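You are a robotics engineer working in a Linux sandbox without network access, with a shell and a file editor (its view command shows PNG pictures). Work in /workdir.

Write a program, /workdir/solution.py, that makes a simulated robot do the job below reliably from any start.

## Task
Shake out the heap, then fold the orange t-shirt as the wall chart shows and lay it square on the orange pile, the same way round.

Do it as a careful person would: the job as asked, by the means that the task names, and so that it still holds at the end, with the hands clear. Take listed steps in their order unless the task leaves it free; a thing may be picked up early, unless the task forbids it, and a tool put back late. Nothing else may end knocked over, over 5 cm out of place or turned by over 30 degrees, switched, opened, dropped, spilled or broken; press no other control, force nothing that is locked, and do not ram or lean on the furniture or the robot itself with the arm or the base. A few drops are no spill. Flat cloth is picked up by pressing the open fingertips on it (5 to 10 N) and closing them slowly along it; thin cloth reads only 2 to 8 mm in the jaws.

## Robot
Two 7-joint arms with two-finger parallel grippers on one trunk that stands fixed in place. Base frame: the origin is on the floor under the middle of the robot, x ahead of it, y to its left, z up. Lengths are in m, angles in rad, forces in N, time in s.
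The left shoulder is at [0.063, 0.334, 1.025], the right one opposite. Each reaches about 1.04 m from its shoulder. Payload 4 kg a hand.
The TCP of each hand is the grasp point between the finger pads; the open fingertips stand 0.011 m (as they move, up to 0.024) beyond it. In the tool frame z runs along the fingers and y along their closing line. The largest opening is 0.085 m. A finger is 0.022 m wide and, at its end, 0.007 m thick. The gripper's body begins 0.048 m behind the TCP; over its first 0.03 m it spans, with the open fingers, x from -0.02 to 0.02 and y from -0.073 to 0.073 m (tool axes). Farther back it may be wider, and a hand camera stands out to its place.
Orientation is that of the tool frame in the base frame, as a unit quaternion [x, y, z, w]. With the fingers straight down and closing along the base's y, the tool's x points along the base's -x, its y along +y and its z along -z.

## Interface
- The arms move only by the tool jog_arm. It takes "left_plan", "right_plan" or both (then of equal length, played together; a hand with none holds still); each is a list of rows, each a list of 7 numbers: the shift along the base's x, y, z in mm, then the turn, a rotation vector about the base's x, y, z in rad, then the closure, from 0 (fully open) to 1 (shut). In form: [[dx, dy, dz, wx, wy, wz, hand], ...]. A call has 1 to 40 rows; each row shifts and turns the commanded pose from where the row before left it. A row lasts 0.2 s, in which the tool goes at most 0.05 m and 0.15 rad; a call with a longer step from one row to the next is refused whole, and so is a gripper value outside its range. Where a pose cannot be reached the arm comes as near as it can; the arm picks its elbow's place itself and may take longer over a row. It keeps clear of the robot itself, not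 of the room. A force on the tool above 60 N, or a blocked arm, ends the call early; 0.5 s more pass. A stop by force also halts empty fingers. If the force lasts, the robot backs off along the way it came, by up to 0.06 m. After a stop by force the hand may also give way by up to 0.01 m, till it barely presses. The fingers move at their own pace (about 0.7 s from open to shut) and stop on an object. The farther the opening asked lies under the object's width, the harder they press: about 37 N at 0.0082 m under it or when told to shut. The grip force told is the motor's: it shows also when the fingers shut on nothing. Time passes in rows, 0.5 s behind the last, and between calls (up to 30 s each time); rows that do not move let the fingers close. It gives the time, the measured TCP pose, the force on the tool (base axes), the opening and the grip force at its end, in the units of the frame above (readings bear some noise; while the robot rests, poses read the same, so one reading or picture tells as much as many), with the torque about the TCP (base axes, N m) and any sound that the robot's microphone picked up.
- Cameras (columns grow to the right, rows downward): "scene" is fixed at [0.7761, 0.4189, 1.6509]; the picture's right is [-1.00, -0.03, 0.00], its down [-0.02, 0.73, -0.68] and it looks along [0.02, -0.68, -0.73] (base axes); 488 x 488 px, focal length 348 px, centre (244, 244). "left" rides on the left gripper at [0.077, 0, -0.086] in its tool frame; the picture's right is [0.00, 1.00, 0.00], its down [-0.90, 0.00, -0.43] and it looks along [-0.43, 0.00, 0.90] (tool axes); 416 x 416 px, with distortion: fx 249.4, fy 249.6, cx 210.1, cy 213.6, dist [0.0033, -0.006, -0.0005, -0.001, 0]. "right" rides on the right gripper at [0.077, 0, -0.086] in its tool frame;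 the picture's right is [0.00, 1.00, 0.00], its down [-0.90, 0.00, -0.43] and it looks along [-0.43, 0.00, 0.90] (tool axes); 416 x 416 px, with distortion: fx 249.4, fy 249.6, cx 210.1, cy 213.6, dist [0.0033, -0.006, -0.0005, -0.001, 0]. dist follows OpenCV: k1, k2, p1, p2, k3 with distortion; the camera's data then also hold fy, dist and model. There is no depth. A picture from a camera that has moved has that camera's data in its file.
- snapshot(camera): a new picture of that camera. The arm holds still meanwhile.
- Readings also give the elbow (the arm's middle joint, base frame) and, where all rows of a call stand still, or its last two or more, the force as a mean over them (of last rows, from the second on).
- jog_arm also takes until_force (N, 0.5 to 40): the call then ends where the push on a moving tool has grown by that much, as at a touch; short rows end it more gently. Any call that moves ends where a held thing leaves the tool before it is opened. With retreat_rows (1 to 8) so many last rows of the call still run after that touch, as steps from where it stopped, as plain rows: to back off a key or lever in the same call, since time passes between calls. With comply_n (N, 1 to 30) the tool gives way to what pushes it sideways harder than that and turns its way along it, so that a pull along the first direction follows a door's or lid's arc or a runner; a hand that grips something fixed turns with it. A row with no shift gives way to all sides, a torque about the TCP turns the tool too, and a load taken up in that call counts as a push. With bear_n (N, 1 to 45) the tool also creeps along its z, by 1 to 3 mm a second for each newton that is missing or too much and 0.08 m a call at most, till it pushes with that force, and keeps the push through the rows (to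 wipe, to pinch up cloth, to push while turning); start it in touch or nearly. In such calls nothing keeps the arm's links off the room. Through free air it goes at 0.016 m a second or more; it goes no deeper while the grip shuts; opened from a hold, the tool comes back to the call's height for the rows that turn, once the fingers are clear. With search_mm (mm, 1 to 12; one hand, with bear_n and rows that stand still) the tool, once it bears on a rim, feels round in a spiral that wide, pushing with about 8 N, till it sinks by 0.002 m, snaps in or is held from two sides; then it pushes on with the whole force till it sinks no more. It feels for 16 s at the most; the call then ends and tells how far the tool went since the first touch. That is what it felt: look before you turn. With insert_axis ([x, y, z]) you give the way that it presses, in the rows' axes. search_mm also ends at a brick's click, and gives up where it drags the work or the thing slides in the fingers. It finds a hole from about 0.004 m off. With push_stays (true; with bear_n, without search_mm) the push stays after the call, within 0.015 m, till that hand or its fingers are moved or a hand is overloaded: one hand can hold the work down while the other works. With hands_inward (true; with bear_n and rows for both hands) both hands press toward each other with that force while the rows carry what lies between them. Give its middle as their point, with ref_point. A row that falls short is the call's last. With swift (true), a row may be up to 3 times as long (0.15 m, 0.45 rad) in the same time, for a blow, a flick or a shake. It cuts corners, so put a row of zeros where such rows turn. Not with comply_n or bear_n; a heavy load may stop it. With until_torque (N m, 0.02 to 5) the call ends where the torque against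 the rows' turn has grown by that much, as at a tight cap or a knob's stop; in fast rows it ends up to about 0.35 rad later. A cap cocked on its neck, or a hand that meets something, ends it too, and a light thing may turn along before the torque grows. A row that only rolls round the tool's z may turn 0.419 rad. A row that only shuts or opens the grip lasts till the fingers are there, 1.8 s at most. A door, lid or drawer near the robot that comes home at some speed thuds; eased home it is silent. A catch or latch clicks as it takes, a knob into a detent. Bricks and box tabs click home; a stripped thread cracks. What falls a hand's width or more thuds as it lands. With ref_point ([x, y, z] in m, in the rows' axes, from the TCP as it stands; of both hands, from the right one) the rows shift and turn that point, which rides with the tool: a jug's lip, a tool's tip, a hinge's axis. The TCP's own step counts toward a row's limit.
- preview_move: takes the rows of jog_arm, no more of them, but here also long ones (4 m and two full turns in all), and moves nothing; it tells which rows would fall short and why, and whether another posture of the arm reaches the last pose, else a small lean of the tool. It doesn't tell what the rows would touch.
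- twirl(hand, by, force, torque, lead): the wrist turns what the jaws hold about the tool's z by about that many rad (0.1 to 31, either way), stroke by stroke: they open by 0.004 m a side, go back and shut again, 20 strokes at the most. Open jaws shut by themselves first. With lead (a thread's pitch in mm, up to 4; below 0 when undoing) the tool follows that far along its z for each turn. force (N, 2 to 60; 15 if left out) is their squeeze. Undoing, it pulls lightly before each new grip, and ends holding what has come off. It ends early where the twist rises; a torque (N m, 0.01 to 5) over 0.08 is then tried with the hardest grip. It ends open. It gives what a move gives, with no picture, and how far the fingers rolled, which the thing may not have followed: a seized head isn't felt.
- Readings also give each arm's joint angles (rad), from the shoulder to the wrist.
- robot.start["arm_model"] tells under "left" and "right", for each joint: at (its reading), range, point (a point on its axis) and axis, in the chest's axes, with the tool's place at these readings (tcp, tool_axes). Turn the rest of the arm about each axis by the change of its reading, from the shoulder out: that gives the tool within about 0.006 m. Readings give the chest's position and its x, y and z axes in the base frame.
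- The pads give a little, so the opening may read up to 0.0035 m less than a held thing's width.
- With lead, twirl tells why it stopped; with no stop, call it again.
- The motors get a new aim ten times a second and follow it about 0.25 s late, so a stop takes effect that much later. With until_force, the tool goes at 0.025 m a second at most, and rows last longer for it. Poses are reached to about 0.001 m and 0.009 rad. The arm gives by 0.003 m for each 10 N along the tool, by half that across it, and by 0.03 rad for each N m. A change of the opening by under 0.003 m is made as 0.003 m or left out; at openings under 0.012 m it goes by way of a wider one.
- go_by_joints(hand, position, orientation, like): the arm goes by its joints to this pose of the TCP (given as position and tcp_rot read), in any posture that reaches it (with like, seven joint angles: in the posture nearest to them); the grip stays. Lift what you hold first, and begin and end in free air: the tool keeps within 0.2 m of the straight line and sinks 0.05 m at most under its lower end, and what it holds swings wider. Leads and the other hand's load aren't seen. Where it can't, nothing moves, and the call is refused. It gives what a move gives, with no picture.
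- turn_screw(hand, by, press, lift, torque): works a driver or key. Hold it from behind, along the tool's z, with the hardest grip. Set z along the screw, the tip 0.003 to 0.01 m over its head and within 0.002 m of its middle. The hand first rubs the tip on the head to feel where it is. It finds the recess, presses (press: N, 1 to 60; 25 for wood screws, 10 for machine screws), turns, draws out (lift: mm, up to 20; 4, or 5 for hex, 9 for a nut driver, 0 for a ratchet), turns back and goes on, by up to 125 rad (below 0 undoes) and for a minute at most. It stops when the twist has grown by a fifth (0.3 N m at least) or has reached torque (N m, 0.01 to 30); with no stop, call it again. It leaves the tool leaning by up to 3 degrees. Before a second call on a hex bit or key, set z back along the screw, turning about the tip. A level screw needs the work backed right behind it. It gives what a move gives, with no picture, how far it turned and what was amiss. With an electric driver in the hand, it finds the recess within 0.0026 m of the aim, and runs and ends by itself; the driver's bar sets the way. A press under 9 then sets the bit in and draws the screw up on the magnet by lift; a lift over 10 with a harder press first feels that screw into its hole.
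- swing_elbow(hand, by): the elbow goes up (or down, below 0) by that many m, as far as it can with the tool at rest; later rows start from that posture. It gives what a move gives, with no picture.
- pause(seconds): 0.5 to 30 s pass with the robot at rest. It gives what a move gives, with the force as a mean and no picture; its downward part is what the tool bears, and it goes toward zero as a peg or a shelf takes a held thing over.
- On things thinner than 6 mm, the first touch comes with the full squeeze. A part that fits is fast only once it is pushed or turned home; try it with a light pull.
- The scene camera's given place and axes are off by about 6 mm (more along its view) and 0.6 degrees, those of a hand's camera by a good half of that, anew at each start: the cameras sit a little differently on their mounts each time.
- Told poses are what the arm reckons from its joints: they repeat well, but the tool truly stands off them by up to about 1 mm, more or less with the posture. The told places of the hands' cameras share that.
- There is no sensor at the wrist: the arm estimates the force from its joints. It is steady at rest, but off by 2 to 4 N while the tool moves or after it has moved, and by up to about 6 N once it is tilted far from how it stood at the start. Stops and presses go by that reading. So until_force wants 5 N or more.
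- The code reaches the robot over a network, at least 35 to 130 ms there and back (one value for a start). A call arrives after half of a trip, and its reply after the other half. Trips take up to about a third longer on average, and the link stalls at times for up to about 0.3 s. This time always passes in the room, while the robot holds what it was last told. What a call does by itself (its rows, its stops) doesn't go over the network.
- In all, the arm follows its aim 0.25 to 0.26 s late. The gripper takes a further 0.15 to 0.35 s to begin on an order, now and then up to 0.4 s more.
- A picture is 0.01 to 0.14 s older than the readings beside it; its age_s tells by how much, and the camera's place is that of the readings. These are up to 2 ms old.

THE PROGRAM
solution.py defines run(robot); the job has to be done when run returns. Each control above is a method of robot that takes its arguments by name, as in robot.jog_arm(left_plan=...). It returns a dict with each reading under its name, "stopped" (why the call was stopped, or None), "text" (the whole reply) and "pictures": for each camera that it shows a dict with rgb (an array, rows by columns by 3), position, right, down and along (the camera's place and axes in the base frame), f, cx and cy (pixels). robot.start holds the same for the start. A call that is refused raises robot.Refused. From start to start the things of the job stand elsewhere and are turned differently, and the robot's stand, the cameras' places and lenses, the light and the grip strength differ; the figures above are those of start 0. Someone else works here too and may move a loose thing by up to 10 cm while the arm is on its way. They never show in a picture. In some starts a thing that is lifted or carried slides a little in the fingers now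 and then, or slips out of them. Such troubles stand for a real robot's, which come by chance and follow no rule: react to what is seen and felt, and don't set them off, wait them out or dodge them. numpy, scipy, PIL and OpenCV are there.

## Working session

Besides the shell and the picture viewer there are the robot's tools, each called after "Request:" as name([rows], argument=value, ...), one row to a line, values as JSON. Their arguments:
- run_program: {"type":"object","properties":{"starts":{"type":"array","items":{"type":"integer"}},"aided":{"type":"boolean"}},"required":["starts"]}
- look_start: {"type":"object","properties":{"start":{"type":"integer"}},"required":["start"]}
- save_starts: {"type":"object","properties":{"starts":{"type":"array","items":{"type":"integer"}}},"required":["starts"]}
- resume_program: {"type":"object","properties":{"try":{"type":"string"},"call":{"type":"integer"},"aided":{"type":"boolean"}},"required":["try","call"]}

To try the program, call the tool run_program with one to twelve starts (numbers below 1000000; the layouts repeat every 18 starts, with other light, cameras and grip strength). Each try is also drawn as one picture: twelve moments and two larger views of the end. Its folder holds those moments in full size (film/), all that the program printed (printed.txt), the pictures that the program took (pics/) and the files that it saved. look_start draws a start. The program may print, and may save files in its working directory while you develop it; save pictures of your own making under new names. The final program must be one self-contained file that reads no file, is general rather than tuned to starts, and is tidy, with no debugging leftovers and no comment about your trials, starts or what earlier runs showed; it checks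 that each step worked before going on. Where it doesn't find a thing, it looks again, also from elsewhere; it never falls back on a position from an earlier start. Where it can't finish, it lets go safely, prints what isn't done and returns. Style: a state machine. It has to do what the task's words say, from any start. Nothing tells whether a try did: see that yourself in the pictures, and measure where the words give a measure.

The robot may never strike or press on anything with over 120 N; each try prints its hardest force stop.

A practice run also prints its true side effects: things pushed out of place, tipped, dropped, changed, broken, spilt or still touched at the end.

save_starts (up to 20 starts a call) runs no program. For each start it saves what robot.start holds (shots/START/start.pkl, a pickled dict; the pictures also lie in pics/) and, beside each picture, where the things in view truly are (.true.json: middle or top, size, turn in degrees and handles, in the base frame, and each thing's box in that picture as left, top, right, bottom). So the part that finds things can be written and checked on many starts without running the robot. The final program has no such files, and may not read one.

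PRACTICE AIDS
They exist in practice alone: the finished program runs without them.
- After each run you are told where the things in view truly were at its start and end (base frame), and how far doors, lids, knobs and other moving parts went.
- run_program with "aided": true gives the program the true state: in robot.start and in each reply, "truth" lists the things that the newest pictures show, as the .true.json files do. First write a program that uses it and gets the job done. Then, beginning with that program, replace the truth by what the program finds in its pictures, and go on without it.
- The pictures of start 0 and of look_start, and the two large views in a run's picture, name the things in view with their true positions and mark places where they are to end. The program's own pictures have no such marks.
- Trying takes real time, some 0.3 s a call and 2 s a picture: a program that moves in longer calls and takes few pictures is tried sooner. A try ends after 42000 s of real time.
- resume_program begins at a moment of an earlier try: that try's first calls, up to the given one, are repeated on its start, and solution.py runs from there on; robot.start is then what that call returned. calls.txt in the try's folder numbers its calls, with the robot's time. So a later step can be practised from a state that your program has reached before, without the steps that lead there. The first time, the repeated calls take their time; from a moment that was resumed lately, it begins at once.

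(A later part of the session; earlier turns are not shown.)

```bash
cd /workdir && sed -n 1,420p src/d_job.py
```

```text
# ---------------------------------------------------------------- the job

MAT_VIEW = Pose.looking(np.array([0.61, -0.40]), 0.55)
FOLD_VIEW = Pose.looking(np.array([0.60, -0.35]), 0.48)
PACKAGE_VIEW = Pose.looking(np.array([0.58, -0.30]), 0.42)
PILE_VIEW = Pose.looking(np.array([0.66, -0.02]), 0.45, 0.4)
HIGH_PILE_VIEW = Pose.looking(np.array([0.68, 0.0]), 0.55, 0.7)
SIDE_VIEW = Pose.looking(np.array([0.66, -0.45]), 0.50, -0.7)
LEFT_AT_REST = Pose([0.45, 0.30, 1.0, 0, 0, 0.3, FULL_OPENING])
ON_MAT, BESIDE_MAT = GRID[..., 1] < -0.18, GRID[..., 1] > -0.15
MOST_STATES = 70


class HeldPair:
    """Two hands that carry an edge of the shirt between them and turn with it."""

    def __init__(self, arms):
        left, right = (arms.pose[hand].tip()[:2] for hand in HANDS)
        self.middle, self.span = (left + right) / 2, distance(left, right)
        self.angle = wrap(angle_of(left - right) - np.pi / 2)
        self.azimuth = {hand: arms.pose[hand].azimuth - self.angle for hand in HANDS}

    def ways(self, *stops):
        """Waypoints from stops: the edge's middle, height and turn from square to the robot, and the least lean."""
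        ways = {hand: [] for hand in HANDS}
        for (middle, height, angle, lean), hand in itertools.product(stops, HANDS):
            tip = Frame(middle, angle).at(0, SIDE[hand] * self.span / 2)
            outward = radial(hand, tip)
            twist = np.clip(self.azimuth[hand] + angle - outward, -0.7, 0.7)
            pose = Pose.reaching(hand, [*tip, height], outward + twist, least=lean)
            ways[hand].append(pose.shifted(up=0.011 * np.sin(abs(pose.pitch))))
        return ways


class Job:
    """The state machine. Each state checks by eye what it starts from, acts, and returns the next state."""

    def __init__(self, robot):
        self.robot, self.arms = robot, Arms(robot)
        self.mount = np.zeros(6)
        self.pile = None
        self.shirt = None
        self.hem = None
        self.tips = None
        self.shakes = 0
        self.openings = 0
        self.spreads = 0
        self.not_done = "the shirt is not folded and on the pile"

    def run(self):
        state = self.survey
        for _ in range(MOST_STATES):
            try:
                state = state()
            except Upset as upset:
                print(f"{state.__name__}: {upset}")
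                state = self.recover(state)
            if state is None:
                break
        self.clear_hands()
        print(f"Not done: {self.not_done}." if self.not_done else "The shirt lies folded on the pile.")

    # Looking.

    def picture(self, view):
        self.arms.travel("left", LEFT_AT_REST)
        self.arms.travel("right", view)
        self.arms.move({"right": [view] * 2})
        return self.robot.snapshot(camera="right")["pictures"]["right"]

    def see_shirt(self, view=MAT_VIEW, height=TABLE + 0.004):
        self.shirt = Cloth(Camera(self.picture(view), self.mount), height, ON_MAT, self.pile)
        return self.shirt

    def see_pile(self):
        for view in (PILE_VIEW, HIGH_PILE_VIEW):
            outline = folded_outline(Cloth(Camera(self.picture(view), self.mount), PILE_TOP - 0.008, BESIDE_MAT))
            if outline is not None and abs(np.subtract(outline[1:], (FOLDED_LENGTH, FOLDED_WIDTH))).max() < 0.025:
                self.pile = outline[0]
                return True
        return False

    # Getting the shirt flat.

    def survey(self):
        pictures = [self.robot.start["pictures"]["right"]] + [self.picture(view) for view in (SIDE_VIEW, MAT_VIEW, PILE_VIEW)]
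        self.mount = mount_error(pictures)
        if not self.see_pile():
            self.not_done = "the pile is not in sight, so the shirt is left as it was"
            return None
        return self.shake_out

    def shake_out(self):
        """Lifts the shirt by one tip, shakes it and draws it out along the mat."""
        for view in (MAT_VIEW, SIDE_VIEW, PILE_VIEW):
            shirt = self.see_shirt(view)
            if shirt.area > 0.006:
                break
        else:
            self.not_done = "the shirt is not in sight"
            return None
        middle = shirt.points.mean(0)
        offsets = shirt.points - middle
        merit = np.linalg.norm(offsets, axis=1) - (shirt.points[:, 0] < 0.45) - (shirt.points[:, 1] > -0.2)
        if self.shakes:
            merit += 0.5 * offsets @ heading(2.4 * self.shakes)
        self.shakes += 1
        self.openings, self.spreads, self.tips = 0, 0, None
        place = shirt.inside(shirt.points[merit.argmax()], 0.016)
        self.arms.pinch({"right": Grip(place, radial("right", place))})
        self.arms.carry({"right": [self.arms.pose["right"].shifted(up=0.1), Pose.reaching("right", [0.62, -0.25, 1.26], 0, 0, 0.6)]})
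        self.arms.shake(["right"], [(0, 0, 0.1), (0, 0, -0.04)] * 3 + [(0, 0, 0)])
        self.arms.carry({"right": [Pose.reaching("right", [0.56, -0.66, TABLE + 0.012], 0)]})
        self.arms.let_go(["right"], opening=0.04)
        return self.open_up

    def assess(self):
        """Picks the next step from how the shirt lies."""
        self.see_pile()
        shirt = self.see_shirt()
        if shirt.area < 0.055:
            return self.shake_out
        hem, width, quality = shirt.square_end(HEM_WIDTH, np.arange(-0.7, 0.71, 0.087))
        if quality < 0.965 or abs(width - HEM_WIDTH) > 0.03 or shirt.area < 0.07:
            return self.open_up if self.openings < 4 and not self.spreads else self.shake_out
        self.hem = hem
        if shows_front(shirt, hem):
            return self.swap_sleeves
        in_place = abs(hem.origin - SPREAD_AT).max() < 0.02 and abs(hem.angle) < 0.1
        smooth = quality > 0.985 and width > HEM_WIDTH - 0.015 and shirt.area > 0.115
        if self.spreads and in_place and smooth:
            return self.fold_left
        return self.spread if self.spreads < 3 else self.shake_out

    def take_tips(self, places):
        """Pinches two tips of the shirt. Where the left hand works under the right arm, both lean out of the way."""
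        under = angle_of(places[0] - places[1]) % (2 * np.pi) > 2.0
        self.arms.pinch({hand: Grip(place, radial(hand, place), lean * under, 0.05)
                         for hand, place, lean in zip(HANDS, places, (0.8, 0.5))})
        self.spreads, self.tips = 0, None
        pair = HeldPair(self.arms)
        pair.span -= 0.01
        return pair

    def open_up(self):
        """Takes two far-apart tips, pulls them taut, shakes the shirt out between them and lays it toward the robot."""
        shirt = self.see_shirt()
        if shirt.area < 0.03:
            return self.shake_out
        if self.tips is not None:
            places = [shirt.inside(tip, 0.016) for tip in self.tips]
        elif self.openings == 0:
            places = [shirt.tip([0, 1]), shirt.tip([0, -1])]
        else:
            apex = shirt.tip([1, 0])
            places = [apex, max(shirt.tip([-0.5, 1]), shirt.tip([-0.5, -1]), key=lambda end: distance(end, apex))]
            places.sort(key=lambda place: distance(place, SHOULDER["left"][:2]))
        if distance(*places) < 0.2 or distance(places[0], SHOULDER["left"][:2]) > 0.97:
            return self.shake_out
        self.openings += 1
        pair = self.take_tips(places)

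        def at(x):
            return x, min(-0.39, -0.18 - pair.span / 2)

        turn = pair.angle * 0.6 if pair.angle > 0.4 else pair.angle
        self.arms.carry(pair.ways((pair.middle, 0.93, turn, 0.7 * (pair.angle > 0.4)), (at(0.65), 1.15, 0, 0.9)))
        more = (min(0.56, pair.span + 0.2) - pair.span) / 2 + 0.01
        self.arms.carry({hand: [self.arms.pose[hand].shifted((0, SIDE[hand] * more))] for hand in HANDS}, until_force=6)
        pair.span = HeldPair(self.arms).span - 0.015
        self.arms.carry(pair.ways((at(0.65), 1.15, 0, 0.9)))
        self.arms.shake(HANDS, [(-0.14, 0), (-0.14, 0), (0, 0), (0, 0), (-0.14, 0), (-0.14, 0), (0, 0)])
        self.arms.carry(pair.ways((at(0.78), 1.077, 0, 0.9), (at(0.46), TABLE + 0.012, 0, 0)))
        self.arms.let_go(HANDS, opening=0.04)
        return self.assess

    def swap_sleeves(self):
        """Puts the sleeves down a quarter turn round. Taken up by the other hands, they turn the shirt face down."""
        beside = self.hem.at(self.hem.origin[0] - TABLE_EDGE - 0.07)
        pair = self.take_tips([self.shirt.inside(beside + (0, 0.33 * SIDE[hand]), 0.016) for hand in HANDS])
        pair.span = min(pair.span, 0.39)
        laid = Frame((0.625, -0.315), 1.88)
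        self.arms.carry(pair.ways((pair.middle, 0.93, pair.angle, 0), ((0.58, -0.45), 1.13, 0.4, 0.8),
                                  ((0.60, -0.52), 1.10, 0.9, 0.8)))
        self.arms.carry(pair.ways(((0.60, -0.48), 0.93, 1.25, 0.8), ((0.62, -0.36), 0.79, 1.7, 0.8),
                                  (laid.origin, TABLE + 0.018, laid.angle, 0.75)))
        self.arms.let_go(HANDS, opening=0.03)
        self.openings, self.tips = 0, [laid.at(0, -SIDE[hand] * (pair.span / 2 + 0.05)) for hand in HANDS]
        return self.open_up

    def spread(self):
        """Hangs the shirt by its hem before the table and draws it out over the edge."""
        grips = {}
        for hand in HANDS:
            place = self.shirt.inside(self.hem.at(-0.01, SIDE[hand] * (HEM_WIDTH / 2 + 0.01)), 0.022)
            grips[hand] = Grip(place, radial(hand, place) + (0.3 if hand == "right" else 0))
        self.arms.pinch(grips)
        self.spreads += 1
        pair = HeldPair(self.arms)
        pair.span -= 0.004
        x, y = SPREAD_AT
        self.arms.carry(pair.ways((pair.middle - 0.03 * self.hem.ahead, 0.87, pair.angle, 0),
                                  ((0.53, y + 0.03), 1.215, 0.3 * pair.angle, 0.6), ((0.355, y), 1.205, 0, 0.6)))
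        self.arms.carry(pair.ways(((0.355, y), 0.96, 0, 0.4), ((0.585, y), 0.778, 0, 0.2), ((x - 0.016, y), TABLE + 0.008, 0, 0)))
        self.arms.brush_off()
        return self.assess

    # Folding.

    def fold_side(self, side, sleeve, more, height, roll, pitches):
        """The right hand carries the hem's corner over the fold line and the left hand the sleeve, as told."""
        hem, sign = self.hem, SIDE[side]
        edge = self.shirt.sides(hem, 0.022)[HANDS.index(side)]
        corner = Grip(hem.at(0.022, edge - sign * 0.022), hem.angle, 0.45, 0.038, sign * hem.left)
        self.arms.pinch({"left": sleeve, "right": corner})
        ways = {}
        for hand, grip, more, landing in (("left", sleeve, more, (height, roll, pitches)),
                                          ("right", corner, -0.008, (0.016, sign * 0.7, (0.45, 0.45)))):
            travel = 2 * abs(hem.local(grip.place)[1]) - FOLDED_WIDTH + more
            ways[hand] = self.arms.arc(hand, grip.place, -sign * travel * hem.left, 0.425 * travel, *landing)
        self.arms.carry(ways, 0.03)
        self.arms.let_go(HANDS, -sign * 0.012 * hem.left)

    def fold_left(self):
        """Folds the side and sleeve nearer to the pile in."""
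        shirt, seen = self.see_shirt(FOLD_VIEW), self.hem
        hem, _, quality = shirt.square_end(HEM_WIDTH, seen.angle + np.array([-0.05, 0, 0.05]))
        if quality < 0.98 or distance(hem.origin, seen.origin) > 0.015:
            return self.assess
        self.hem = hem
        depth, reach = sleeve_edge(shirt, hem, "left")
        sleeve = Grip(hem.at(depth, reach - 0.022), hem.angle, 0.55, 0.038, hem.left)
        self.fold_side("left", sleeve, -0.008, 0.02, -0.6, (0.55, 0.4))
        return self.slide_over

    def see_left_fold(self):
        """The frame of a shirt whose left side is folded in as it should be, or None."""
        shirt = self.see_shirt(FOLD_VIEW)
        hem, crookedness = frame_from_left_edge(shirt)
        widths = np.array([np.ptp(shirt.sides(hem, depth)) for depth in (0.04, 0.12, 0.2)])
        good = crookedness < 0.01 and abs(widths - (HEM_WIDTH + FOLDED_WIDTH) / 2).max() < 0.02
        return hem if good else None

    def slide_over(self):
        """Slides the shirt toward the pile, so that the left hand reaches its other sleeve."""
        hem = self.see_left_fold()
        if hem is None:
            return self.shake_out
        corners = [self.pile.at(depth, across) for depth in (0, FOLDED_LENGTH) for across in (-0.095, 0.095)]
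        clear = min([-0.198] + [y - 0.065 for x, y in corners if x > 0.66])
        goal = Frame((SPREAD_AT[0], clear - FOLDED_WIDTH / 2), angle_of((0.35, clear + 0.198)))
        spots = {"left": (0.06, FOLDED_WIDTH / 2 - 0.028), "right": (0.35, FOLDED_WIDTH / 2 - 0.028)}
        if max(distance(hem.at(*spot), goal.at(*spot)) for spot in spots.values()) < 0.018:
            self.hem = hem
            return self.fold_right
        self.arms.slide({hand: hem.at(*spot) for hand, spot in spots.items()}, {hand: goal.at(*spot) for hand, spot in spots.items()})
        return self.slide_over

    def fold_right(self):
        """Folds the other side and sleeve in."""
        depth, reach = sleeve_edge(self.shirt, self.hem, "right")
        place = self.hem.at(depth, 0.010 - reach)
        self.fold_side("right", Grip(place, radial("left", place), 0.7, 0.036), -0.052, 0.03, 0, (0.7, 1.05))
        return self.fold_hem

    def fold_hem(self):
        """Carries the hem over to the collar."""
        shirt = self.see_shirt(FOLD_VIEW, TABLE + 0.008)
        hem, crookedness = frame_from_left_edge(shirt)
        sides = np.array([shirt.sides(hem, depth) for depth in np.linspace(0.03, hem.origin[0] - TABLE_EDGE - 0.03, 8)])
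        widths = sides[:, 0] - sides[:, 1]
        if crookedness > 0.01 or abs(widths - FOLDED_WIDTH).max() > 0.022:
            return self.shake_out
        self.hem = hem
        corners = {"left": hem.at(0.016, sides[0, 0] - 0.018), "right": hem.at(0.016, sides[0, 1] + 0.018)}
        self.arms.pinch({hand: Grip(corners[hand], hem.angle - 0.66 * SIDE[hand], 0.3) for hand in HANDS})
        self.arms.carry({hand: self.arms.arc(hand, corners[hand], -0.333 * hem.ahead, 0.153, 0.04, -0.1 * SIDE[hand], (0.3, 0.7), 12)
                         for hand in HANDS}, 0.04)
        self.arms.let_go(HANDS, -0.02 * hem.ahead, 0.026)
        return self.turn_over

    # Onto the pile.

    def turn_over(self):
        """Lifts the folded shirt by its fold, hangs it behind the pile and lays it back onto it, collar up."""
        if not self.see_pile():
            self.not_done = "the pile is not in sight, so the folded shirt is left on the mat"
            return None
        shirt = self.see_shirt(PACKAGE_VIEW, TABLE + 0.015)
        if shirt.area < 0.02:
            return self.shake_out
        fold, width, quality = shirt.square_end(FOLDED_WIDTH, self.hem.angle + np.arange(-0.3, 0.31, 0.05), 0.09)
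        turned_up = self.hem.local(fold.origin)[0]
        if quality < 0.95 or abs(width - FOLDED_WIDTH) > 0.02 or abs(turned_up - 0.218) > 0.03:
            return self.shake_out
        self.arms.pinch({hand: Grip(fold.at(0.040, 0.052 * SIDE[hand]), fold.angle + SIDE[hand] * np.pi / 2, -0.2, 0.056, fold.ahead, 0.2)
                         for hand in HANDS}, TABLE + 0.014)
        self.arms.carry(self.package_ways(fold, (0.06, 0.85, 0), (0.09, 0.97, 0), (0.04, 1.05, 0)))
        pile = self.pile
        self.arms.carry(self.package_ways(pile, (0.11, 1.05, 0.4), (-0.035, 1.04, 0.8), (-0.035, PILE_TOP + 0.175, 0.8)))
        self.arms.carry(self.package_ways(pile, (0.04, PILE_TOP + 0.155, 0.8), (0.145, PILE_TOP + 0.06, 0.8),
                                          (0.178, PILE_TOP + 0.024, 0.8)), 0.03)
        self.arms.let_go(HANDS, -0.02 * pile.ahead, 0.03)
        return self.inspect

    @staticmethod
    def package_ways(frame, *stops):
        """Waypoints for both hands on the fold, from stops: depth in the frame, height and forward lean."""
        return {hand: [Pose.reaching(hand, [*frame.at(depth, 0.052 * side), height], frame.angle + side * np.pi / 2,
                                     -side * lean, -0.2, toward=frame.angle - side * np.pi / 2)
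                       for depth, height, lean in stops] for hand, side in SIDE.items()}

    def inspect(self):
        """Checks that the shirt lies square on the pile, the same way round."""
        top = Cloth(Camera(self.picture(PILE_VIEW), self.mount), PILE_TOP + 0.015, BESIDE_MAT)
        outline = folded_outline(top)
        self.not_done = "the shirt does not lie square on the pile"
        if outline is not None:
            frame, length, width = outline
            corners = np.array([frame.at(FOLDED_LENGTH / 2 + a * length / 2, b * width / 2) - self.pile.at((1 + a) * FOLDED_LENGTH / 2, b * FOLDED_WIDTH / 2)
                                for a in (-1, 1) for b in (-1, 1)])
            if abs(corners @ np.array([self.pile.ahead, self.pile.left]).T).max() < 0.017:
                self.not_done = None
        return None

    # When something has gone wrong.

    def recover(self, state):
        """Puts down whatever the hands hold and picks the state to go on from."""
        arms = self.arms
        shut = [hand for hand in HANDS if arms.pose[hand].opening == 0]
        lifted = any(arms.holds(hand) and arms.pose[hand].tip()[2] > TABLE + 0.06 for hand in shut)
        low = [hand for hand in HANDS if hand in shut or arms.pose[hand].tip()[2] < TABLE + 0.1]
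        steps = [lambda: self.lower_to_mat(shut)] * lifted + [lambda: arms.let_go(low, opening=0.04)] * bool(low)
        for step in steps:
            try:
                step()
            except Upset as upset:
                print(f"letting go: {upset}")
        if lifted:
            return self.shake_out
        again = {self.fold_right: self.slide_over, self.spread: self.assess, self.swap_sleeves: self.assess}
        return again.get(state, state)

    def lower_to_mat(self, hands):
        tips = {hand: self.arms.pose[hand].tip() for hand in hands}
        shift = np.array([0.6, -0.39]) - np.mean(list(tips.values()), 0)[:2]
        self.arms.move({hand: [Pose.reaching(hand, [*place, height], self.arms.pose[hand].azimuth, least=0.7)
                               for place, height in ((tip[:2], max(tip[2], 1.1)), (tip[:2] + shift, 1.15), (tip[:2] + shift, 0.8))]
                        for hand, tip in tips.items()})

    def clear_hands(self):
        try:
            self.arms.travel("left", LEFT_AT_REST)
            self.arms.travel("right", MAT_VIEW)
        except Upset as upset:
            print(f"clearing the hands: {upset}")


def run(robot):
    Job(robot).run()
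```

```bash
cd /workdir && sed -n 421,900p src/d_job.py
```

```text
(no output)
```

```bash
cd /workdir && cat dev/debug.py dev/cfg_pat.py build.sh; ls; ls dev; ls runs 2>/dev/null | tail -20
```

```text
# ================= development only =================
import sys, time, traceback, pickle
_LOG = open("log.txt", "w"); _T0 = time.time(); _print = print
def log(*a):
    _LOG.write(" ".join(str(x) for x in a) + "\n"); _LOG.flush()
def print(*a):
    log("PRINT", *a); _print(*a)
def fmt(v):
    if isinstance(v, Frame): return "F(%.3f %.3f %.0fdeg)" % (*v.origin, np.degrees(v.angle))
    if isinstance(v, Cloth): return "Cloth(%.3f p%.0f)" % (v.area, v.print_area * 1e4)
    if isinstance(v, HeldPair): return "Pair(%.3f %.2f)" % (v.span, v.angle)
    if isinstance(v, (bool, np.bool_)): return str(bool(v))
    if isinstance(v, (float, int, np.floating)): return "%.3f" % v
    if isinstance(v, np.ndarray) and v.size <= 16: return str(np.round(v, 3).tolist()).replace(" ", "")
    return None
class Enough(Exception): pass
class Spy:
    def __init__(self, robot):
        self.r, self.start, self.Refused, self.n, self.clock, self.truth = robot, robot.start, robot.Refused, BASE, robot.start.get("clock", 0), None
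    def __getattr__(self, name):
        def call(**k):
            try:
                R = getattr(self.r, name)(**k)
            except self.r.Refused as e:
                log("      ! REFUSED", name, str(e)[:200]); raise
            self.n += 1; self.clock = R.get("clock", self.clock)
            f, who = sys._getframe(1), []
            while f and f.f_code.co_name != "run":
                who.append(f.f_code.co_name); f = f.f_back
            who = [w for w in who if w not in ("play", "move")]
            if name == "snapshot":
                s = next((t for t in R.get("truth") or [] if t["name"] == "orange t-shirt"), None); self.truth = s
                self.pile = [t for t in R.get("truth") or [] if t["name"].startswith("folded")]
                if s: log("  #%d snap" % self.n, k["camera"], str({q: s[q] for q in ("own_corners", "neck", "lies_open", "top_z")}).replace(" ", ""))
                return R
            hands = [h for h in HANDS if h + "_plan" in k or k.get("hand") == h]
            log("  #%d [%.0f/%.0f] %s" % (self.n, time.time() - _T0, self.clock, "<".join(who[:2])), *["| %s %s F%s w%.1f q%s" % (h[0], np.round(R[h + "_position"], 3).tolist(), np.round(R[h + "_ft_force"]).astype(int).tolist(), R[h + "_grip_width"] * 1000, np.round(R[h + "_joint angles"], 1).tolist()) for h in hands])
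            for line in R["text"].split("\n"):
                if not line.startswith(("clock", "left_", "right_", "chest", "stops so far")) and "joints allow" not in line:
                    log("      !", line[:220])
            if "carry" in who and who[who.index("carry") + 1] in PEEK:
                for cam in PEEK[who[who.index("carry") + 1]]:
                    self.snapshot(camera=cam)
            return R
        return call
_cloth_init = Cloth.__init__; _count = [0]; _spy = [None]; _state = [""]
def _init(self, *a, **k):
    _cloth_init(self, *a, **k)
    if a[2] is BESIDE_MAT and _state[0] == "assess": return
    im = self.image.copy()
    cs, _ = cv2.findContours(np.uint8(self.mask), cv2.RETR_EXTERNAL, cv2.CHAIN_APPROX_NONE)
    if _spy[0].truth:
        for i, p in enumerate(_spy[0].truth["own_corners"] + [_spy[0].truth["neck"]]):
            c = tuple(int(round(v)) for v in cells_of(np.array(p[:2]))); cv2.circle(im, c, 2, (0, 255, 255), -1); cv2.putText(im, str(i), (c[0] + 4, c[1]), 0, 0.4, (0, 255, 255), 1)
    cv2.imwrite("v%03d_%s.png" % (_spy[0].n, _state[0]), im[..., ::-1])
Cloth.__init__ = _init
STATES = "survey shake_out assess open_up swap_sleeves spread fold_left slide_over fold_right fold_hem turn_over inspect relay recover".split()
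def _profile(frame, event, arg):
    name = frame.f_code.co_name
    if event == "call" and name in STATES and isinstance(frame.f_locals.get("self"), Job):
        _state[0] = name; log("STATE %s at #%d [%.0f/%.0f]" % (name, _spy[0].n, time.time() - _T0, _spy[0].clock))
    if event == "return" and (name in STATES or name in WATCH) and "self" in frame.f_locals:
        log("   = %s -> %s" % (name, getattr(arg, "__name__", fmt(arg))), *["%s=%s" % (k, fmt(v)) for k, v in frame.f_locals.items() if fmt(v)], *(["pile=%s" % fmt(frame.f_locals["self"].pile)] if name in STATES else []))
def _guard(name):
    f = getattr(Job, name)
    def g(self, *a):
        if name != "recover":
            if STOP(name, self, _spy[0], time.time() - _T0): raise Enough(name)
            pickle.dump({k: (v.origin, v.angle) if isinstance(v, Frame) else v for k, v in vars(self).items() if k not in ("robot", "arms", "shirt")}, open("job_%03d_%s.pkl" % (_spy[0].n, name), "wb"))
        return f(self, *a)
    g.__name__ = name
    setattr(Job, name, g)
for _n in STATES:
    if hasattr(Job, _n): _guard(_n)
def run(robot):
    _spy[0] = spy = Spy(robot)
    job = Job(spy)
    if ENTRY:
        for k, v in ENTRY[1].items():
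            setattr(job, k, Frame(*v) if k in ("pile", "hem") and v is not None else np.array(v) if k == "mount" else v)
        def entry():
            for h in HANDS:
                if job.arms.width(h) < 0.015: job.arms.pose[h] = job.arms.pose[h].shifted(opening=0.0)
            return getattr(job, ENTRY[0])
        job.survey = entry
    sys.setprofile(_profile)
    try:
        job.run()
    except Enough as e:
        sys.setprofile(None); print("dev stop before", e)
    except Exception:
        sys.setprofile(None); print(traceback.format_exc())
    sys.setprofile(None)
    log("mount", np.round(job.mount * 1000, 1), "true pile", [(t["centre"], t["yaw"]) for t in getattr(spy, "pile", [])])
    AFTER(job)
def side_look(job):
    if _state[0] in ("inspect", "relay"):
        p = job.pile
        job.arms.travel("right", Pose([*p.at(0.13, -0.27), 0.85, p.angle + np.pi / 2, 0, 1.3, 0.08]))
        job.robot.snapshot(camera="right")
BASE, ENTRY, PEEK, WATCH, AFTER = 0, None, {}, ("see_left_fold",), side_look
STOP = lambda name, job, spy, real: False

BASE=119
ENTRY=("pat",dict(pile=([0.7604334140002138, -0.0748759786474521],-0.4353534681399225),mount=[-0.0013028717930391887, -0.00178382195452419, 0.0024333632822169287, 0.00013900417321565777, 0.00035509033343905395, 0.0064003245985724665]))
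def pat(self):
    p=self.pile; A=self.arms
    A.move({"right":[A.pose["right"].shifted(up=0.15)]})
    for depth,across,op in ((0.075,0,0.05),(0.115,0,0.05),(0.04,0,0.05),(0.207,0,0.07),(0.207,0,0.0)):
        g=Grip(p.at(depth,across),p.angle,0.0,max(op,0.01))
        A.come_down({"right":g.pose("right",0.815)})
        A.play({"right":[A.pose["right"]]*8},bear_n=15,insert_axis=[0,0,-1])
        A.move({"right":[A.pose["right"].shifted(up=0.07)]})
        self.robot.snapshot(camera="scene"); self.picture(PILE_VIEW)
    _state[0]="inspect"
Job.pat=pat
#!/bin/bash
# build.sh [final | config-file]
cd /workdir
cat src/a_geometry.py src/b_vision.py src/c_arms.py src/d_job.py > solution.py
if [ "$1" != final ]; then cat dev/debug.py >> solution.py; [ -n "$1" ] && cat "$1" >> solution.py; fi
python3 -c "import ast;ast.parse(open('solution.py').read())"
__pycache__
build.sh
crop.py
dev
ends.py
m.png
m2.png
mont.py
pics
runs
shots
solution.py
src
stages.py
start0
tmp
tools_geo.py
tools_mont.py
views.py
cfg.py
cfg_pat.py
common.py
debug.py
dry.py
dry_steps.py
e1.py
e10.py
e11.py
e2.py
e3.py
e4.py
e5.py
e6.py
e7.py
e8.py
e9.py
lib0.py
lib1.py
measure.py
measure2.py
offline.py
picmap.py
pk.py
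src_021
src_022
t1.py
t2.py
021_start35
021_start36
021_start37
021_start38
021_start39
021_start40
021_start41
022_start42
022_start43
022_start44
022_start45
022_start46
022_start47
022_start48
022_start49
022_start50
022_start51
022_start52
022_start53
023_start49
```

```bash
cd /workdir && cat dev/measure.py dev/measure2.py ends.py stages.py dev/pk.py
```

```text
import sys,pickle
exec(open('/workdir/dev/offline.py').read()); exec(open('/workdir/dev/picmap.py').read())
def snaps(d):
    out=[]; st=None
    for l in open(d+'/log.txt'):
        if l.startswith('STATE'): st=l.split()[1]
        m=re.match(r'\s+#(\d+) snap right (.*)',l)
        if m: out.append((st,int(m.group(1)),ast.literal_eval(m.group(2))))
    return out
def cloth(d,n,h,wanted=None,pile=None):
    job=pickle.load(open(sorted(glob.glob(d+'/job_*.pkl'))[-1],'rb'))
    return Cloth(Camera(load(picfile(d.split('/')[-1],n)),job['mount']),h,GRID[...,1]<-0.18 if wanted is None else wanted,Frame(*job['pile']) if wanted is None else None)
mm=lambda v:' '.join('%4.0f'%(1000*x) for x in np.ravel(v))
if __name__=='__main__':
  for d in sorted(glob.glob('/workdir/runs/%s_*'%sys.argv[1])):
    S=snaps(d); k=[i for i,s in enumerate(S) if s[0]=='fold_left']
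    if not k: continue
    S=S[k[-1]:]; g=lambda n:[s for s in S if s[0]==n]
    if not g('slide_over'): continue
    c=cloth(d,S[0][1],TABLE+.004); hem,w,q=c.square_end(HEM_WIDTH,np.arange(-.1,.11,.05)); D=(.025,.12,.2,.28,.35)
    mid=[c.sides(hem,x).mean() for x in (.03,.12,.21)]
    c=cloth(d,g('slide_over')[0][1],TABLE+.006)
    line='%s w%3.0f a%+.0f mid%s | L%s'%(d[-2:],w*1000,np.degrees(hem.angle),mm(mid),mm([c.sides(hem,x)[0] for x in D]))
    if g('fold_hem'):
        c=cloth(d,g('fold_hem')[0][1],TABLE+.008); h,_=frame_from_left_edge(c); t=g('fold_hem')[0][2]
        line+=' | W%s | c0,c1,neck%s'%(mm([np.ptp(c.sides(h,x)) for x in D]),mm(h.local(np.array(t['own_corners'][:2]+[t['neck']])[:,:2])[1]))
    print(line)
exec(open('/workdir/dev/measure.py').read().split("if __name__")[0])
ims=[]
for d in sorted(glob.glob('/workdir/runs/%s_*'%sys.argv[1])):
    S=snaps(d); k=[i for i,s in enumerate(S) if s[0]=='fold_left']
    if not k: continue
    S=S[k[-1]:]; g=lambda n:[s for s in S if s[0]==n]
    if not g('inspect'): continue
    c=cloth(d,g('fold_hem')[0][1],TABLE+.008); h,_=frame_from_left_edge(c)
    D=np.linspace(.03,.33,9); sd=np.array([c.sides(h,x) for x in D]); ax=np.polyfit(D,sd.mean(1),1)
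    hemline=[c.ends(h,a,.004)[0] for a in (.06,0,-.06)]
    p=cloth(d,g('turn_over')[-1][1],TABLE+.015); e=np.array([p.ends(h,a,.004)[0] for a in np.linspace(.07,-.07,8)])
    skew=np.degrees(np.polyfit(np.linspace(.07,-.07,8),e,1)[0])
    t=g('turn_over')[-1][2]; T=np.array(t['own_corners'][:2])[:,:2]
    pile=Frame(*pickle.load(open(sorted(glob.glob(d+'/job_*.pkl'))[-1],'rb'))['pile']); f=g('inspect')[0][2]; F=np.array(f['own_corners'][:2]+[f['neck']])
    print(d[-2:],'axis %+.1f hem%s | fold%s skew %+.1f | c depth%s across%s | end depth%s across%s z%s top %s'%(np.degrees(ax[0]),mm(hemline),mm(e[[0,4,7]]),skew,mm(h.local(T)[0]),mm(h.local(T)[1]),mm(pile.local(F[:,:2])[0]),mm(pile.local(F[:,:2])[1]),mm(F[:2,2]-.782),mm([f['top_z']-.782])))
import sys,glob,re,numpy as np,cv2
from PIL import Image
# ends.py out run : top map + side look of each try
ims=[]
for d in sorted(glob.glob('runs/%s_*'%sys.argv[2])):
    if len(sys.argv)>3 and d.split('start')[1] not in sys.argv[3:]: continue
    f=sorted(glob.glob(d+'/v*_inspect.png'))
    if not f: continue
    x,y,a=map(float,re.findall(r'pile=F\((\S+) (\S+) (\S+)deg',open(d+'/log.txt').read())[-1]); a=np.radians(a)
    h=np.array([np.cos(a),np.sin(a)]); l=np.array([-h[1],h[0]]); c=np.array([x,y])-h*.1125
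    g=np.arange(-160,160)*0.001; P=c-g[:,None,None]*h-g[None,20:-20,None]*l
    cells=np.float32((np.array([1.0,.24])-P)/.002)
    top=cv2.remap(np.array(Image.open(f[-1]).convert('RGB')),cells[...,1],cells[...,0],cv2.INTER_CUBIC)
    cv2.rectangle(top,(140-94,160-114),(140+94,160+114),(255,255,255),1)
    cv2.putText(top,d.split('start')[1],(3,16),0,.6,(255,255,255),2)
    side=np.array(Image.open(sorted(glob.glob(d+'/pics/*_right.png'))[-1]).convert('RGB'))[90:290,68:348]
    ims.append(np.vstack([top,side]))
cols=6 if len(ims)>6 else len(ims)
while len(ims)%cols: ims.append(ims[0]*0)
Image.fromarray(np.vstack([np.hstack(ims[i:i+cols]) for i in range(0,len(ims),cols)])).save(sys.argv[1])
import sys,glob,numpy as np,cv2
from PIL import Image
# stages.py out run starts... : spread, left fold, slid, strip, package of each try (last attempt)
rows=[]
for s in sys.argv[3:]:
    d='runs/%s_start%s'%(sys.argv[2],s); g=lambda n:sorted(glob.glob(d+'/v*_%s.png'%n))
    L=g('fold_left')[-1:]; after=lambda n:[f for f in g(n) if L and f>L[0][:-14]]
    so=after('slide_over'); row=[]
    for f,(c0,c1) in ((L,(185,445)),(so[:1],(235,445)),(so[-1:],(195,405)),(after('fold_hem')[:1],(195,335)),(after('turn_over')[-1:],(195,335))):
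        im=np.array(Image.open(f[0]).convert('RGB'))[90:330,c0:c1] if f else np.zeros((240,c1-c0,3),np.uint8)
        row.append(cv2.resize(im,None,fx=1.6,fy=1.6,interpolation=cv2.INTER_CUBIC))
    r=np.hstack(row); cv2.putText(r,s,(3,16),0,.6,(255,255,255),2); rows.append(r)
Image.fromarray(np.vstack(rows)).save(sys.argv[1])
exec(open('/workdir/dev/measure.py').read().split("if __name__")[0])
ims=[]
for d in sorted(glob.glob('/workdir/runs/%s_*'%sys.argv[1])):
    S=[s for s in snaps(d) if s[0]=='turn_over']
    if not S: continue
    im=np.array(Image.open(picfile(d.split('/')[-1],S[-1][1])).convert('RGB'))[120:300,115:300]
    im=cv2.resize(im,None,fx=2.1,fy=2.1,interpolation=cv2.INTER_CUBIC); im=np.clip(im*(170/np.percentile(im[...,0],80)),0,255).astype(np.uint8)
    cv2.putText(im,d.split('start')[1],(3,16),0,.6,(255,255,255),2); ims.append(im)
while len(ims)%4: ims.append(ims[0]*0)
Image.fromarray(np.vstack([np.hstack(ims[i:i+4]) for i in range(0,len(ims),4)])).save('/workdir/m.png')
```

```bash
cd /workdir && python3 ends.py m.png 022 && python3 dev/measure2.py 022 && python3 dev/measure.py 022; cat dev/dry.py dev/dry_steps.py | head -120
```

```text
42 axis +0.9 hem  -3   -1    4 | fold 217  215  218 skew -0.2 | c depth 341  343 across  54  -34 | end depth   7   -3   11 across 112  -40  -23 z -23    7 top   32
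43 axis +0.5 hem  -1    3   -1 | fold 223  221  223 skew -0.2 | c depth 391  348 across  35  -46 | end depth  12   -2   14 across 101  -53   -8 z  -6    8 top   34
44 axis +1.0 hem  -2    2    5 | fold 222  219  219 skew +1.7 | c depth 352  414 across  39  -58 | end depth   4    6   15 across 108  -69   18 z -18   12 top   39
45 axis +0.4 hem  -2    1   -5 | fold 224  217  219 skew +1.9 | c depth 359  413 across  44  -58 | end depth   8   -1   13 across 112  -37    2 z -33   11 top   34
46 axis +0.5 hem  -1    2   -2 | fold 226  229  224 skew +2.1 | c depth 341  355 across  50  -42 | end depth  -8   -7   22 across  94  -86    1 z   4   -3 top   35
47 axis +0.1 hem  -3   -0    2 | fold 227  223  222 skew +2.3 | c depth 338  356 across  47  -42 | end depth  -1   -0   21 across 103  -59   12 z   1    9 top   36
49 axis -0.1 hem -11    1   -6 | fold 233  233  231 skew +2.4 | c depth 350  354 across  58  -53 | end depth  -5    1   33 across 102  -58   11 z   4   12 top   41
50 axis +0.3 hem  -1   -0    1 | fold 229  226  229 skew -0.1 | c depth 350  352 across  57  -25 | end depth   5   -1   23 across 110  -59  -10 z -11   12 top   35
51 axis -0.4 hem   0    0   -2 | fold 223  222  222 skew +0.2 | c depth 352  346 across  44  -32 | end depth   3    1   17 across 106  -34   -7 z  -1   12 top   34
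52 axis +0.7 hem  -1    1   -0 | fold 224  220  222 skew +0.8 | c depth 398  414 across  67  -58 | end depth  -4   -3   13 across  96  -69  -14 z  -1   14 top   34
53 axis -0.2 hem  -6    1    2 | fold 221  219  220 skew +0.6 | c depth 357  360 across  37  -40 | end depth   8    6   21 across 110  -49   10 z  -1   10 top   39
42 w315 a-1 mid   0   -1   -4 | L  97  101   98   92   93 | W 180  172  172  170  174 | c0,c1,neck  43  -29  -15
43 w310 a-0 mid   0    1    6 | L  89   92   94   91   92 | W 172  176  176  172  172 | c0,c1,neck  43  -40    0
44 w313 a+1 mid   2    0   -0 | L  87   90   90   85   84 | W 179  187  185  177  180 | c0,c1,neck  41  -37   -1
45 w315 a-3 mid  -0   -1   -6 | L  88   89   88   84   84 | W 173  177  174  172  172 | c0,c1,neck  52  -37  -11
46 w310 a-0 mid   1   -0   -2 | L  89   91   90   85   85 | W 174  181  175  172  172 | c0,c1,neck  43  -37    1
47 w310 a-1 mid  -0    1    1 | L  94   92   84   82   81 | W 172  178  176  174  176 | c0,c1,neck  42  -35    3
49 w309 a-2 mid  -2    1   -2 | L  89   92   89   83   86 | W 176  180  180  175  179 | c0,c1,neck  56  -47   -1
50 w302 a-0 mid   3   -3   -5 | L  93   97   92   86   85 | W 176  180  178  174  178 | c0,c1,neck  56  -27  -12
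51 w313 a-3 mid  -0    0   -4 | L  92   92   90   88   88 | W 174  175  174  173  178 | c0,c1,neck  46  -26  -13
52 w310 a-1 mid   1   -2   -5 | L  92   94   91   88   89 | W 180  182  180  174  180 | c0,c1,neck  44  -38  -11
53 w307 a-2 mid   0   -0    3 | L  94   95   91   88   88 | W 175  187  185  182  183 | c0,c1,neck  44  -35   14
import pickle,os,json,numpy as np
from PIL import Image
os.chdir('/workdir'); src=''.join(open('src/'+f).read() for f in sorted(os.listdir('src')) if f.endswith('.py')); exec(compile(src,'solution','exec'))
def load(f):
    p=json.load(open(f[:-4]+'.json')); p['rgb']=np.array(Image.open(f).convert('RGB')); return p
class Fake:
    class Refused(Exception): pass
    def __init__(s):
        s.start=pickle.load(open('shots/1/start.pkl','rb')); s.R={k:v for k,v in s.start.items() if k!='pictures'}; s.R.update(stopped=None,text=''); s.pics=[]; s.rows=0; s.log=[]
    def check(s,h):
        z=Rot.from_quat(s.R[h+'_tcp_rot']).apply([0,0,1]); p=np.array(s.R[h+'_position']); w=p-WRIST*z; d=np.linalg.norm(w-SHOULDER[h])
        s.log.append((h,d,w[0],p,s.gap()))
    def chain(s,h):
        z=Rot.from_quat(s.R[h+'_tcp_rot']).apply([0,0,1]); p=np.array(s.R[h+'_position']); w=p-WRIST*z; v=w-SHOULDER[h]; d=min(np.linalg.norm(v),.733)
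        lift=np.arctan2(np.hypot(*v[:2]),v[2])-np.arccos((UPPER_ARM**2+d*d-FOREARM**2)/(2*UPPER_ARM*d))
        e=SHOULDER[h]+UPPER_ARM*np.array([*(np.sin(lift)*unit(v[:2])),np.cos(lift)])
        return np.vstack([np.linspace(a,b,12) for a,b in ((SHOULDER[h],e),(e,w),(w,p-.09*z))])
    def gap(s):
        a,b=s.chain('left'),s.chain('right'); return np.linalg.norm(a[:,None]-b,axis=-1).min()
    def jog_arm(s,**k):
        for i in range(max(len(k.get(h+'_plan',[])) for h in HANDS)):
            for h,r in [(h,k[h+'_plan'][i]) for h in HANDS if h+'_plan' in k]:
                m=3 if k.get('swift') else 1
                assert np.linalg.norm(r[:3])<=50*m and np.linalg.norm(r[3:6])<=.15*m,r
                s.R[h+'_position']=list(np.array(s.R[h+'_position'])+np.array(r[:3])/1000); s.R[h+'_tcp_rot']=(Rot.from_rotvec(r[3:6])*Rot.from_quat(s.R[h+'_tcp_rot'])).as_quat(); s.R[h+'_grip_width']=max(.003,(1-r[6])*.0852); s.check(h)
        s.rows+=max(len(k.get(h+'_plan',[])) for h in HANDS); json.dumps(k)
        return dict(s.R)
    def go_by_joints(s,hand,position,orientation,like):
        s.R[hand+'_position']=position; s.R[hand+'_tcp_rot']=orientation; s.check(hand)
        if max(abs(like[k]) for k in (0,2,4,6))>2.8 or abs(like[5])>1.9: print('  posture',hand,np.round(like,1))
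        return dict(s.R)
    def snapshot(s,camera):
        f=s.pics.pop(0) if len(s.pics)>1 else s.pics[0]
        return dict(pictures={camera:load('runs/'+f+'_right.png')})
r=Fake(); j=Job(r)
def do(name,*pics):
    r.pics=list(pics); r.rows=0; r.log=[]
    n=getattr(j,name)()
    print(name,'->',getattr(n,'__name__',n),'rows',r.rows,'gap %.3f'%min([l[4] for l in r.log]+[9]),*['%s d %.3f..%.3f wx %.2f z %.3f'%(h,min(l[1] for l in r.log if l[0]==h),max(l[1] for l in r.log if l[0]==h),min(l[2] for l in r.log if l[0]==h),min(l[3][2] for l in r.log if l[0]==h)) for h in HANDS if any(l[0]==h for l in r.log)])
if __name__=='__main__':
    exec(open('dev/dry_steps.py').read())
import glob
exec(open('dev/picmap.py').read())
def pic(run,n): return picfile(run,n).split('runs/')[1][:-10]
PILE='020_start1/pics/138'
j.pile=Frame((.813,.03),.05); j.see_pile=lambda:True
do('shake_out','004_start1/pics/003')
do('open_up','004_start1/pics/013')
do('open_up','004_start10/pics/027')
j.openings=2; do('open_up',pic('021_start34',126))
for run,n in (('021_start37',102),('021_start39',129),('021_start33',158),('021_start30',40),('021_start31',40)):
    j.spreads=0; do('assess',pic(run,n)); do('swap_sleeves'); print(j.tips); do('spread')
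j.tips=[np.array([.85,-.24]),np.array([.39,-.39])]
class C:
    area=.1
    def inside(s,p,i): return p+unit(np.array([.62,-.31])-p)*.045
old=j.see_shirt; j.see_shirt=lambda *a:C(); do('open_up'); j.see_shirt=old
S='007_start1/pics/'+sorted(glob.glob('runs/007_start1/pics/*right.png'))[-1][-13:-10]
j.spreads=1;do('assess',S); print(j.hem.origin,j.hem.angle,[sleeve_edge(j.shirt,j.hem,h) for h in HANDS])
do('swap_sleeves')
do('fold_left',S)
do('assess',pic('021_start31',51)); do('fold_left',pic('021_start31',54))
do('slide_over',pic('021_start31',64))
do('slide_over',pic('021_start31',73)); do('slide_over',pic('021_start31',73))
F=['017_start1/pics/'+f[-13:-10] for f in sorted(glob.glob('runs/017_start1/pics/*right.png'))]
do('slide_over',F[-3]); print(j.hem.origin,j.hem.angle)
do('fold_right')
do('fold_hem',F[-1]); print(j.hem.origin,j.hem.angle)
do('turn_over','019_start1/pics/113')
do('inspect',PILE); print(j.not_done)
j.arms.pose['right']=j.arms.pose['right'].shifted(opening=0); j.arms.reading['right_grip_width']=.003; print(j.recover(j.spread)); j.clear_hands()
```

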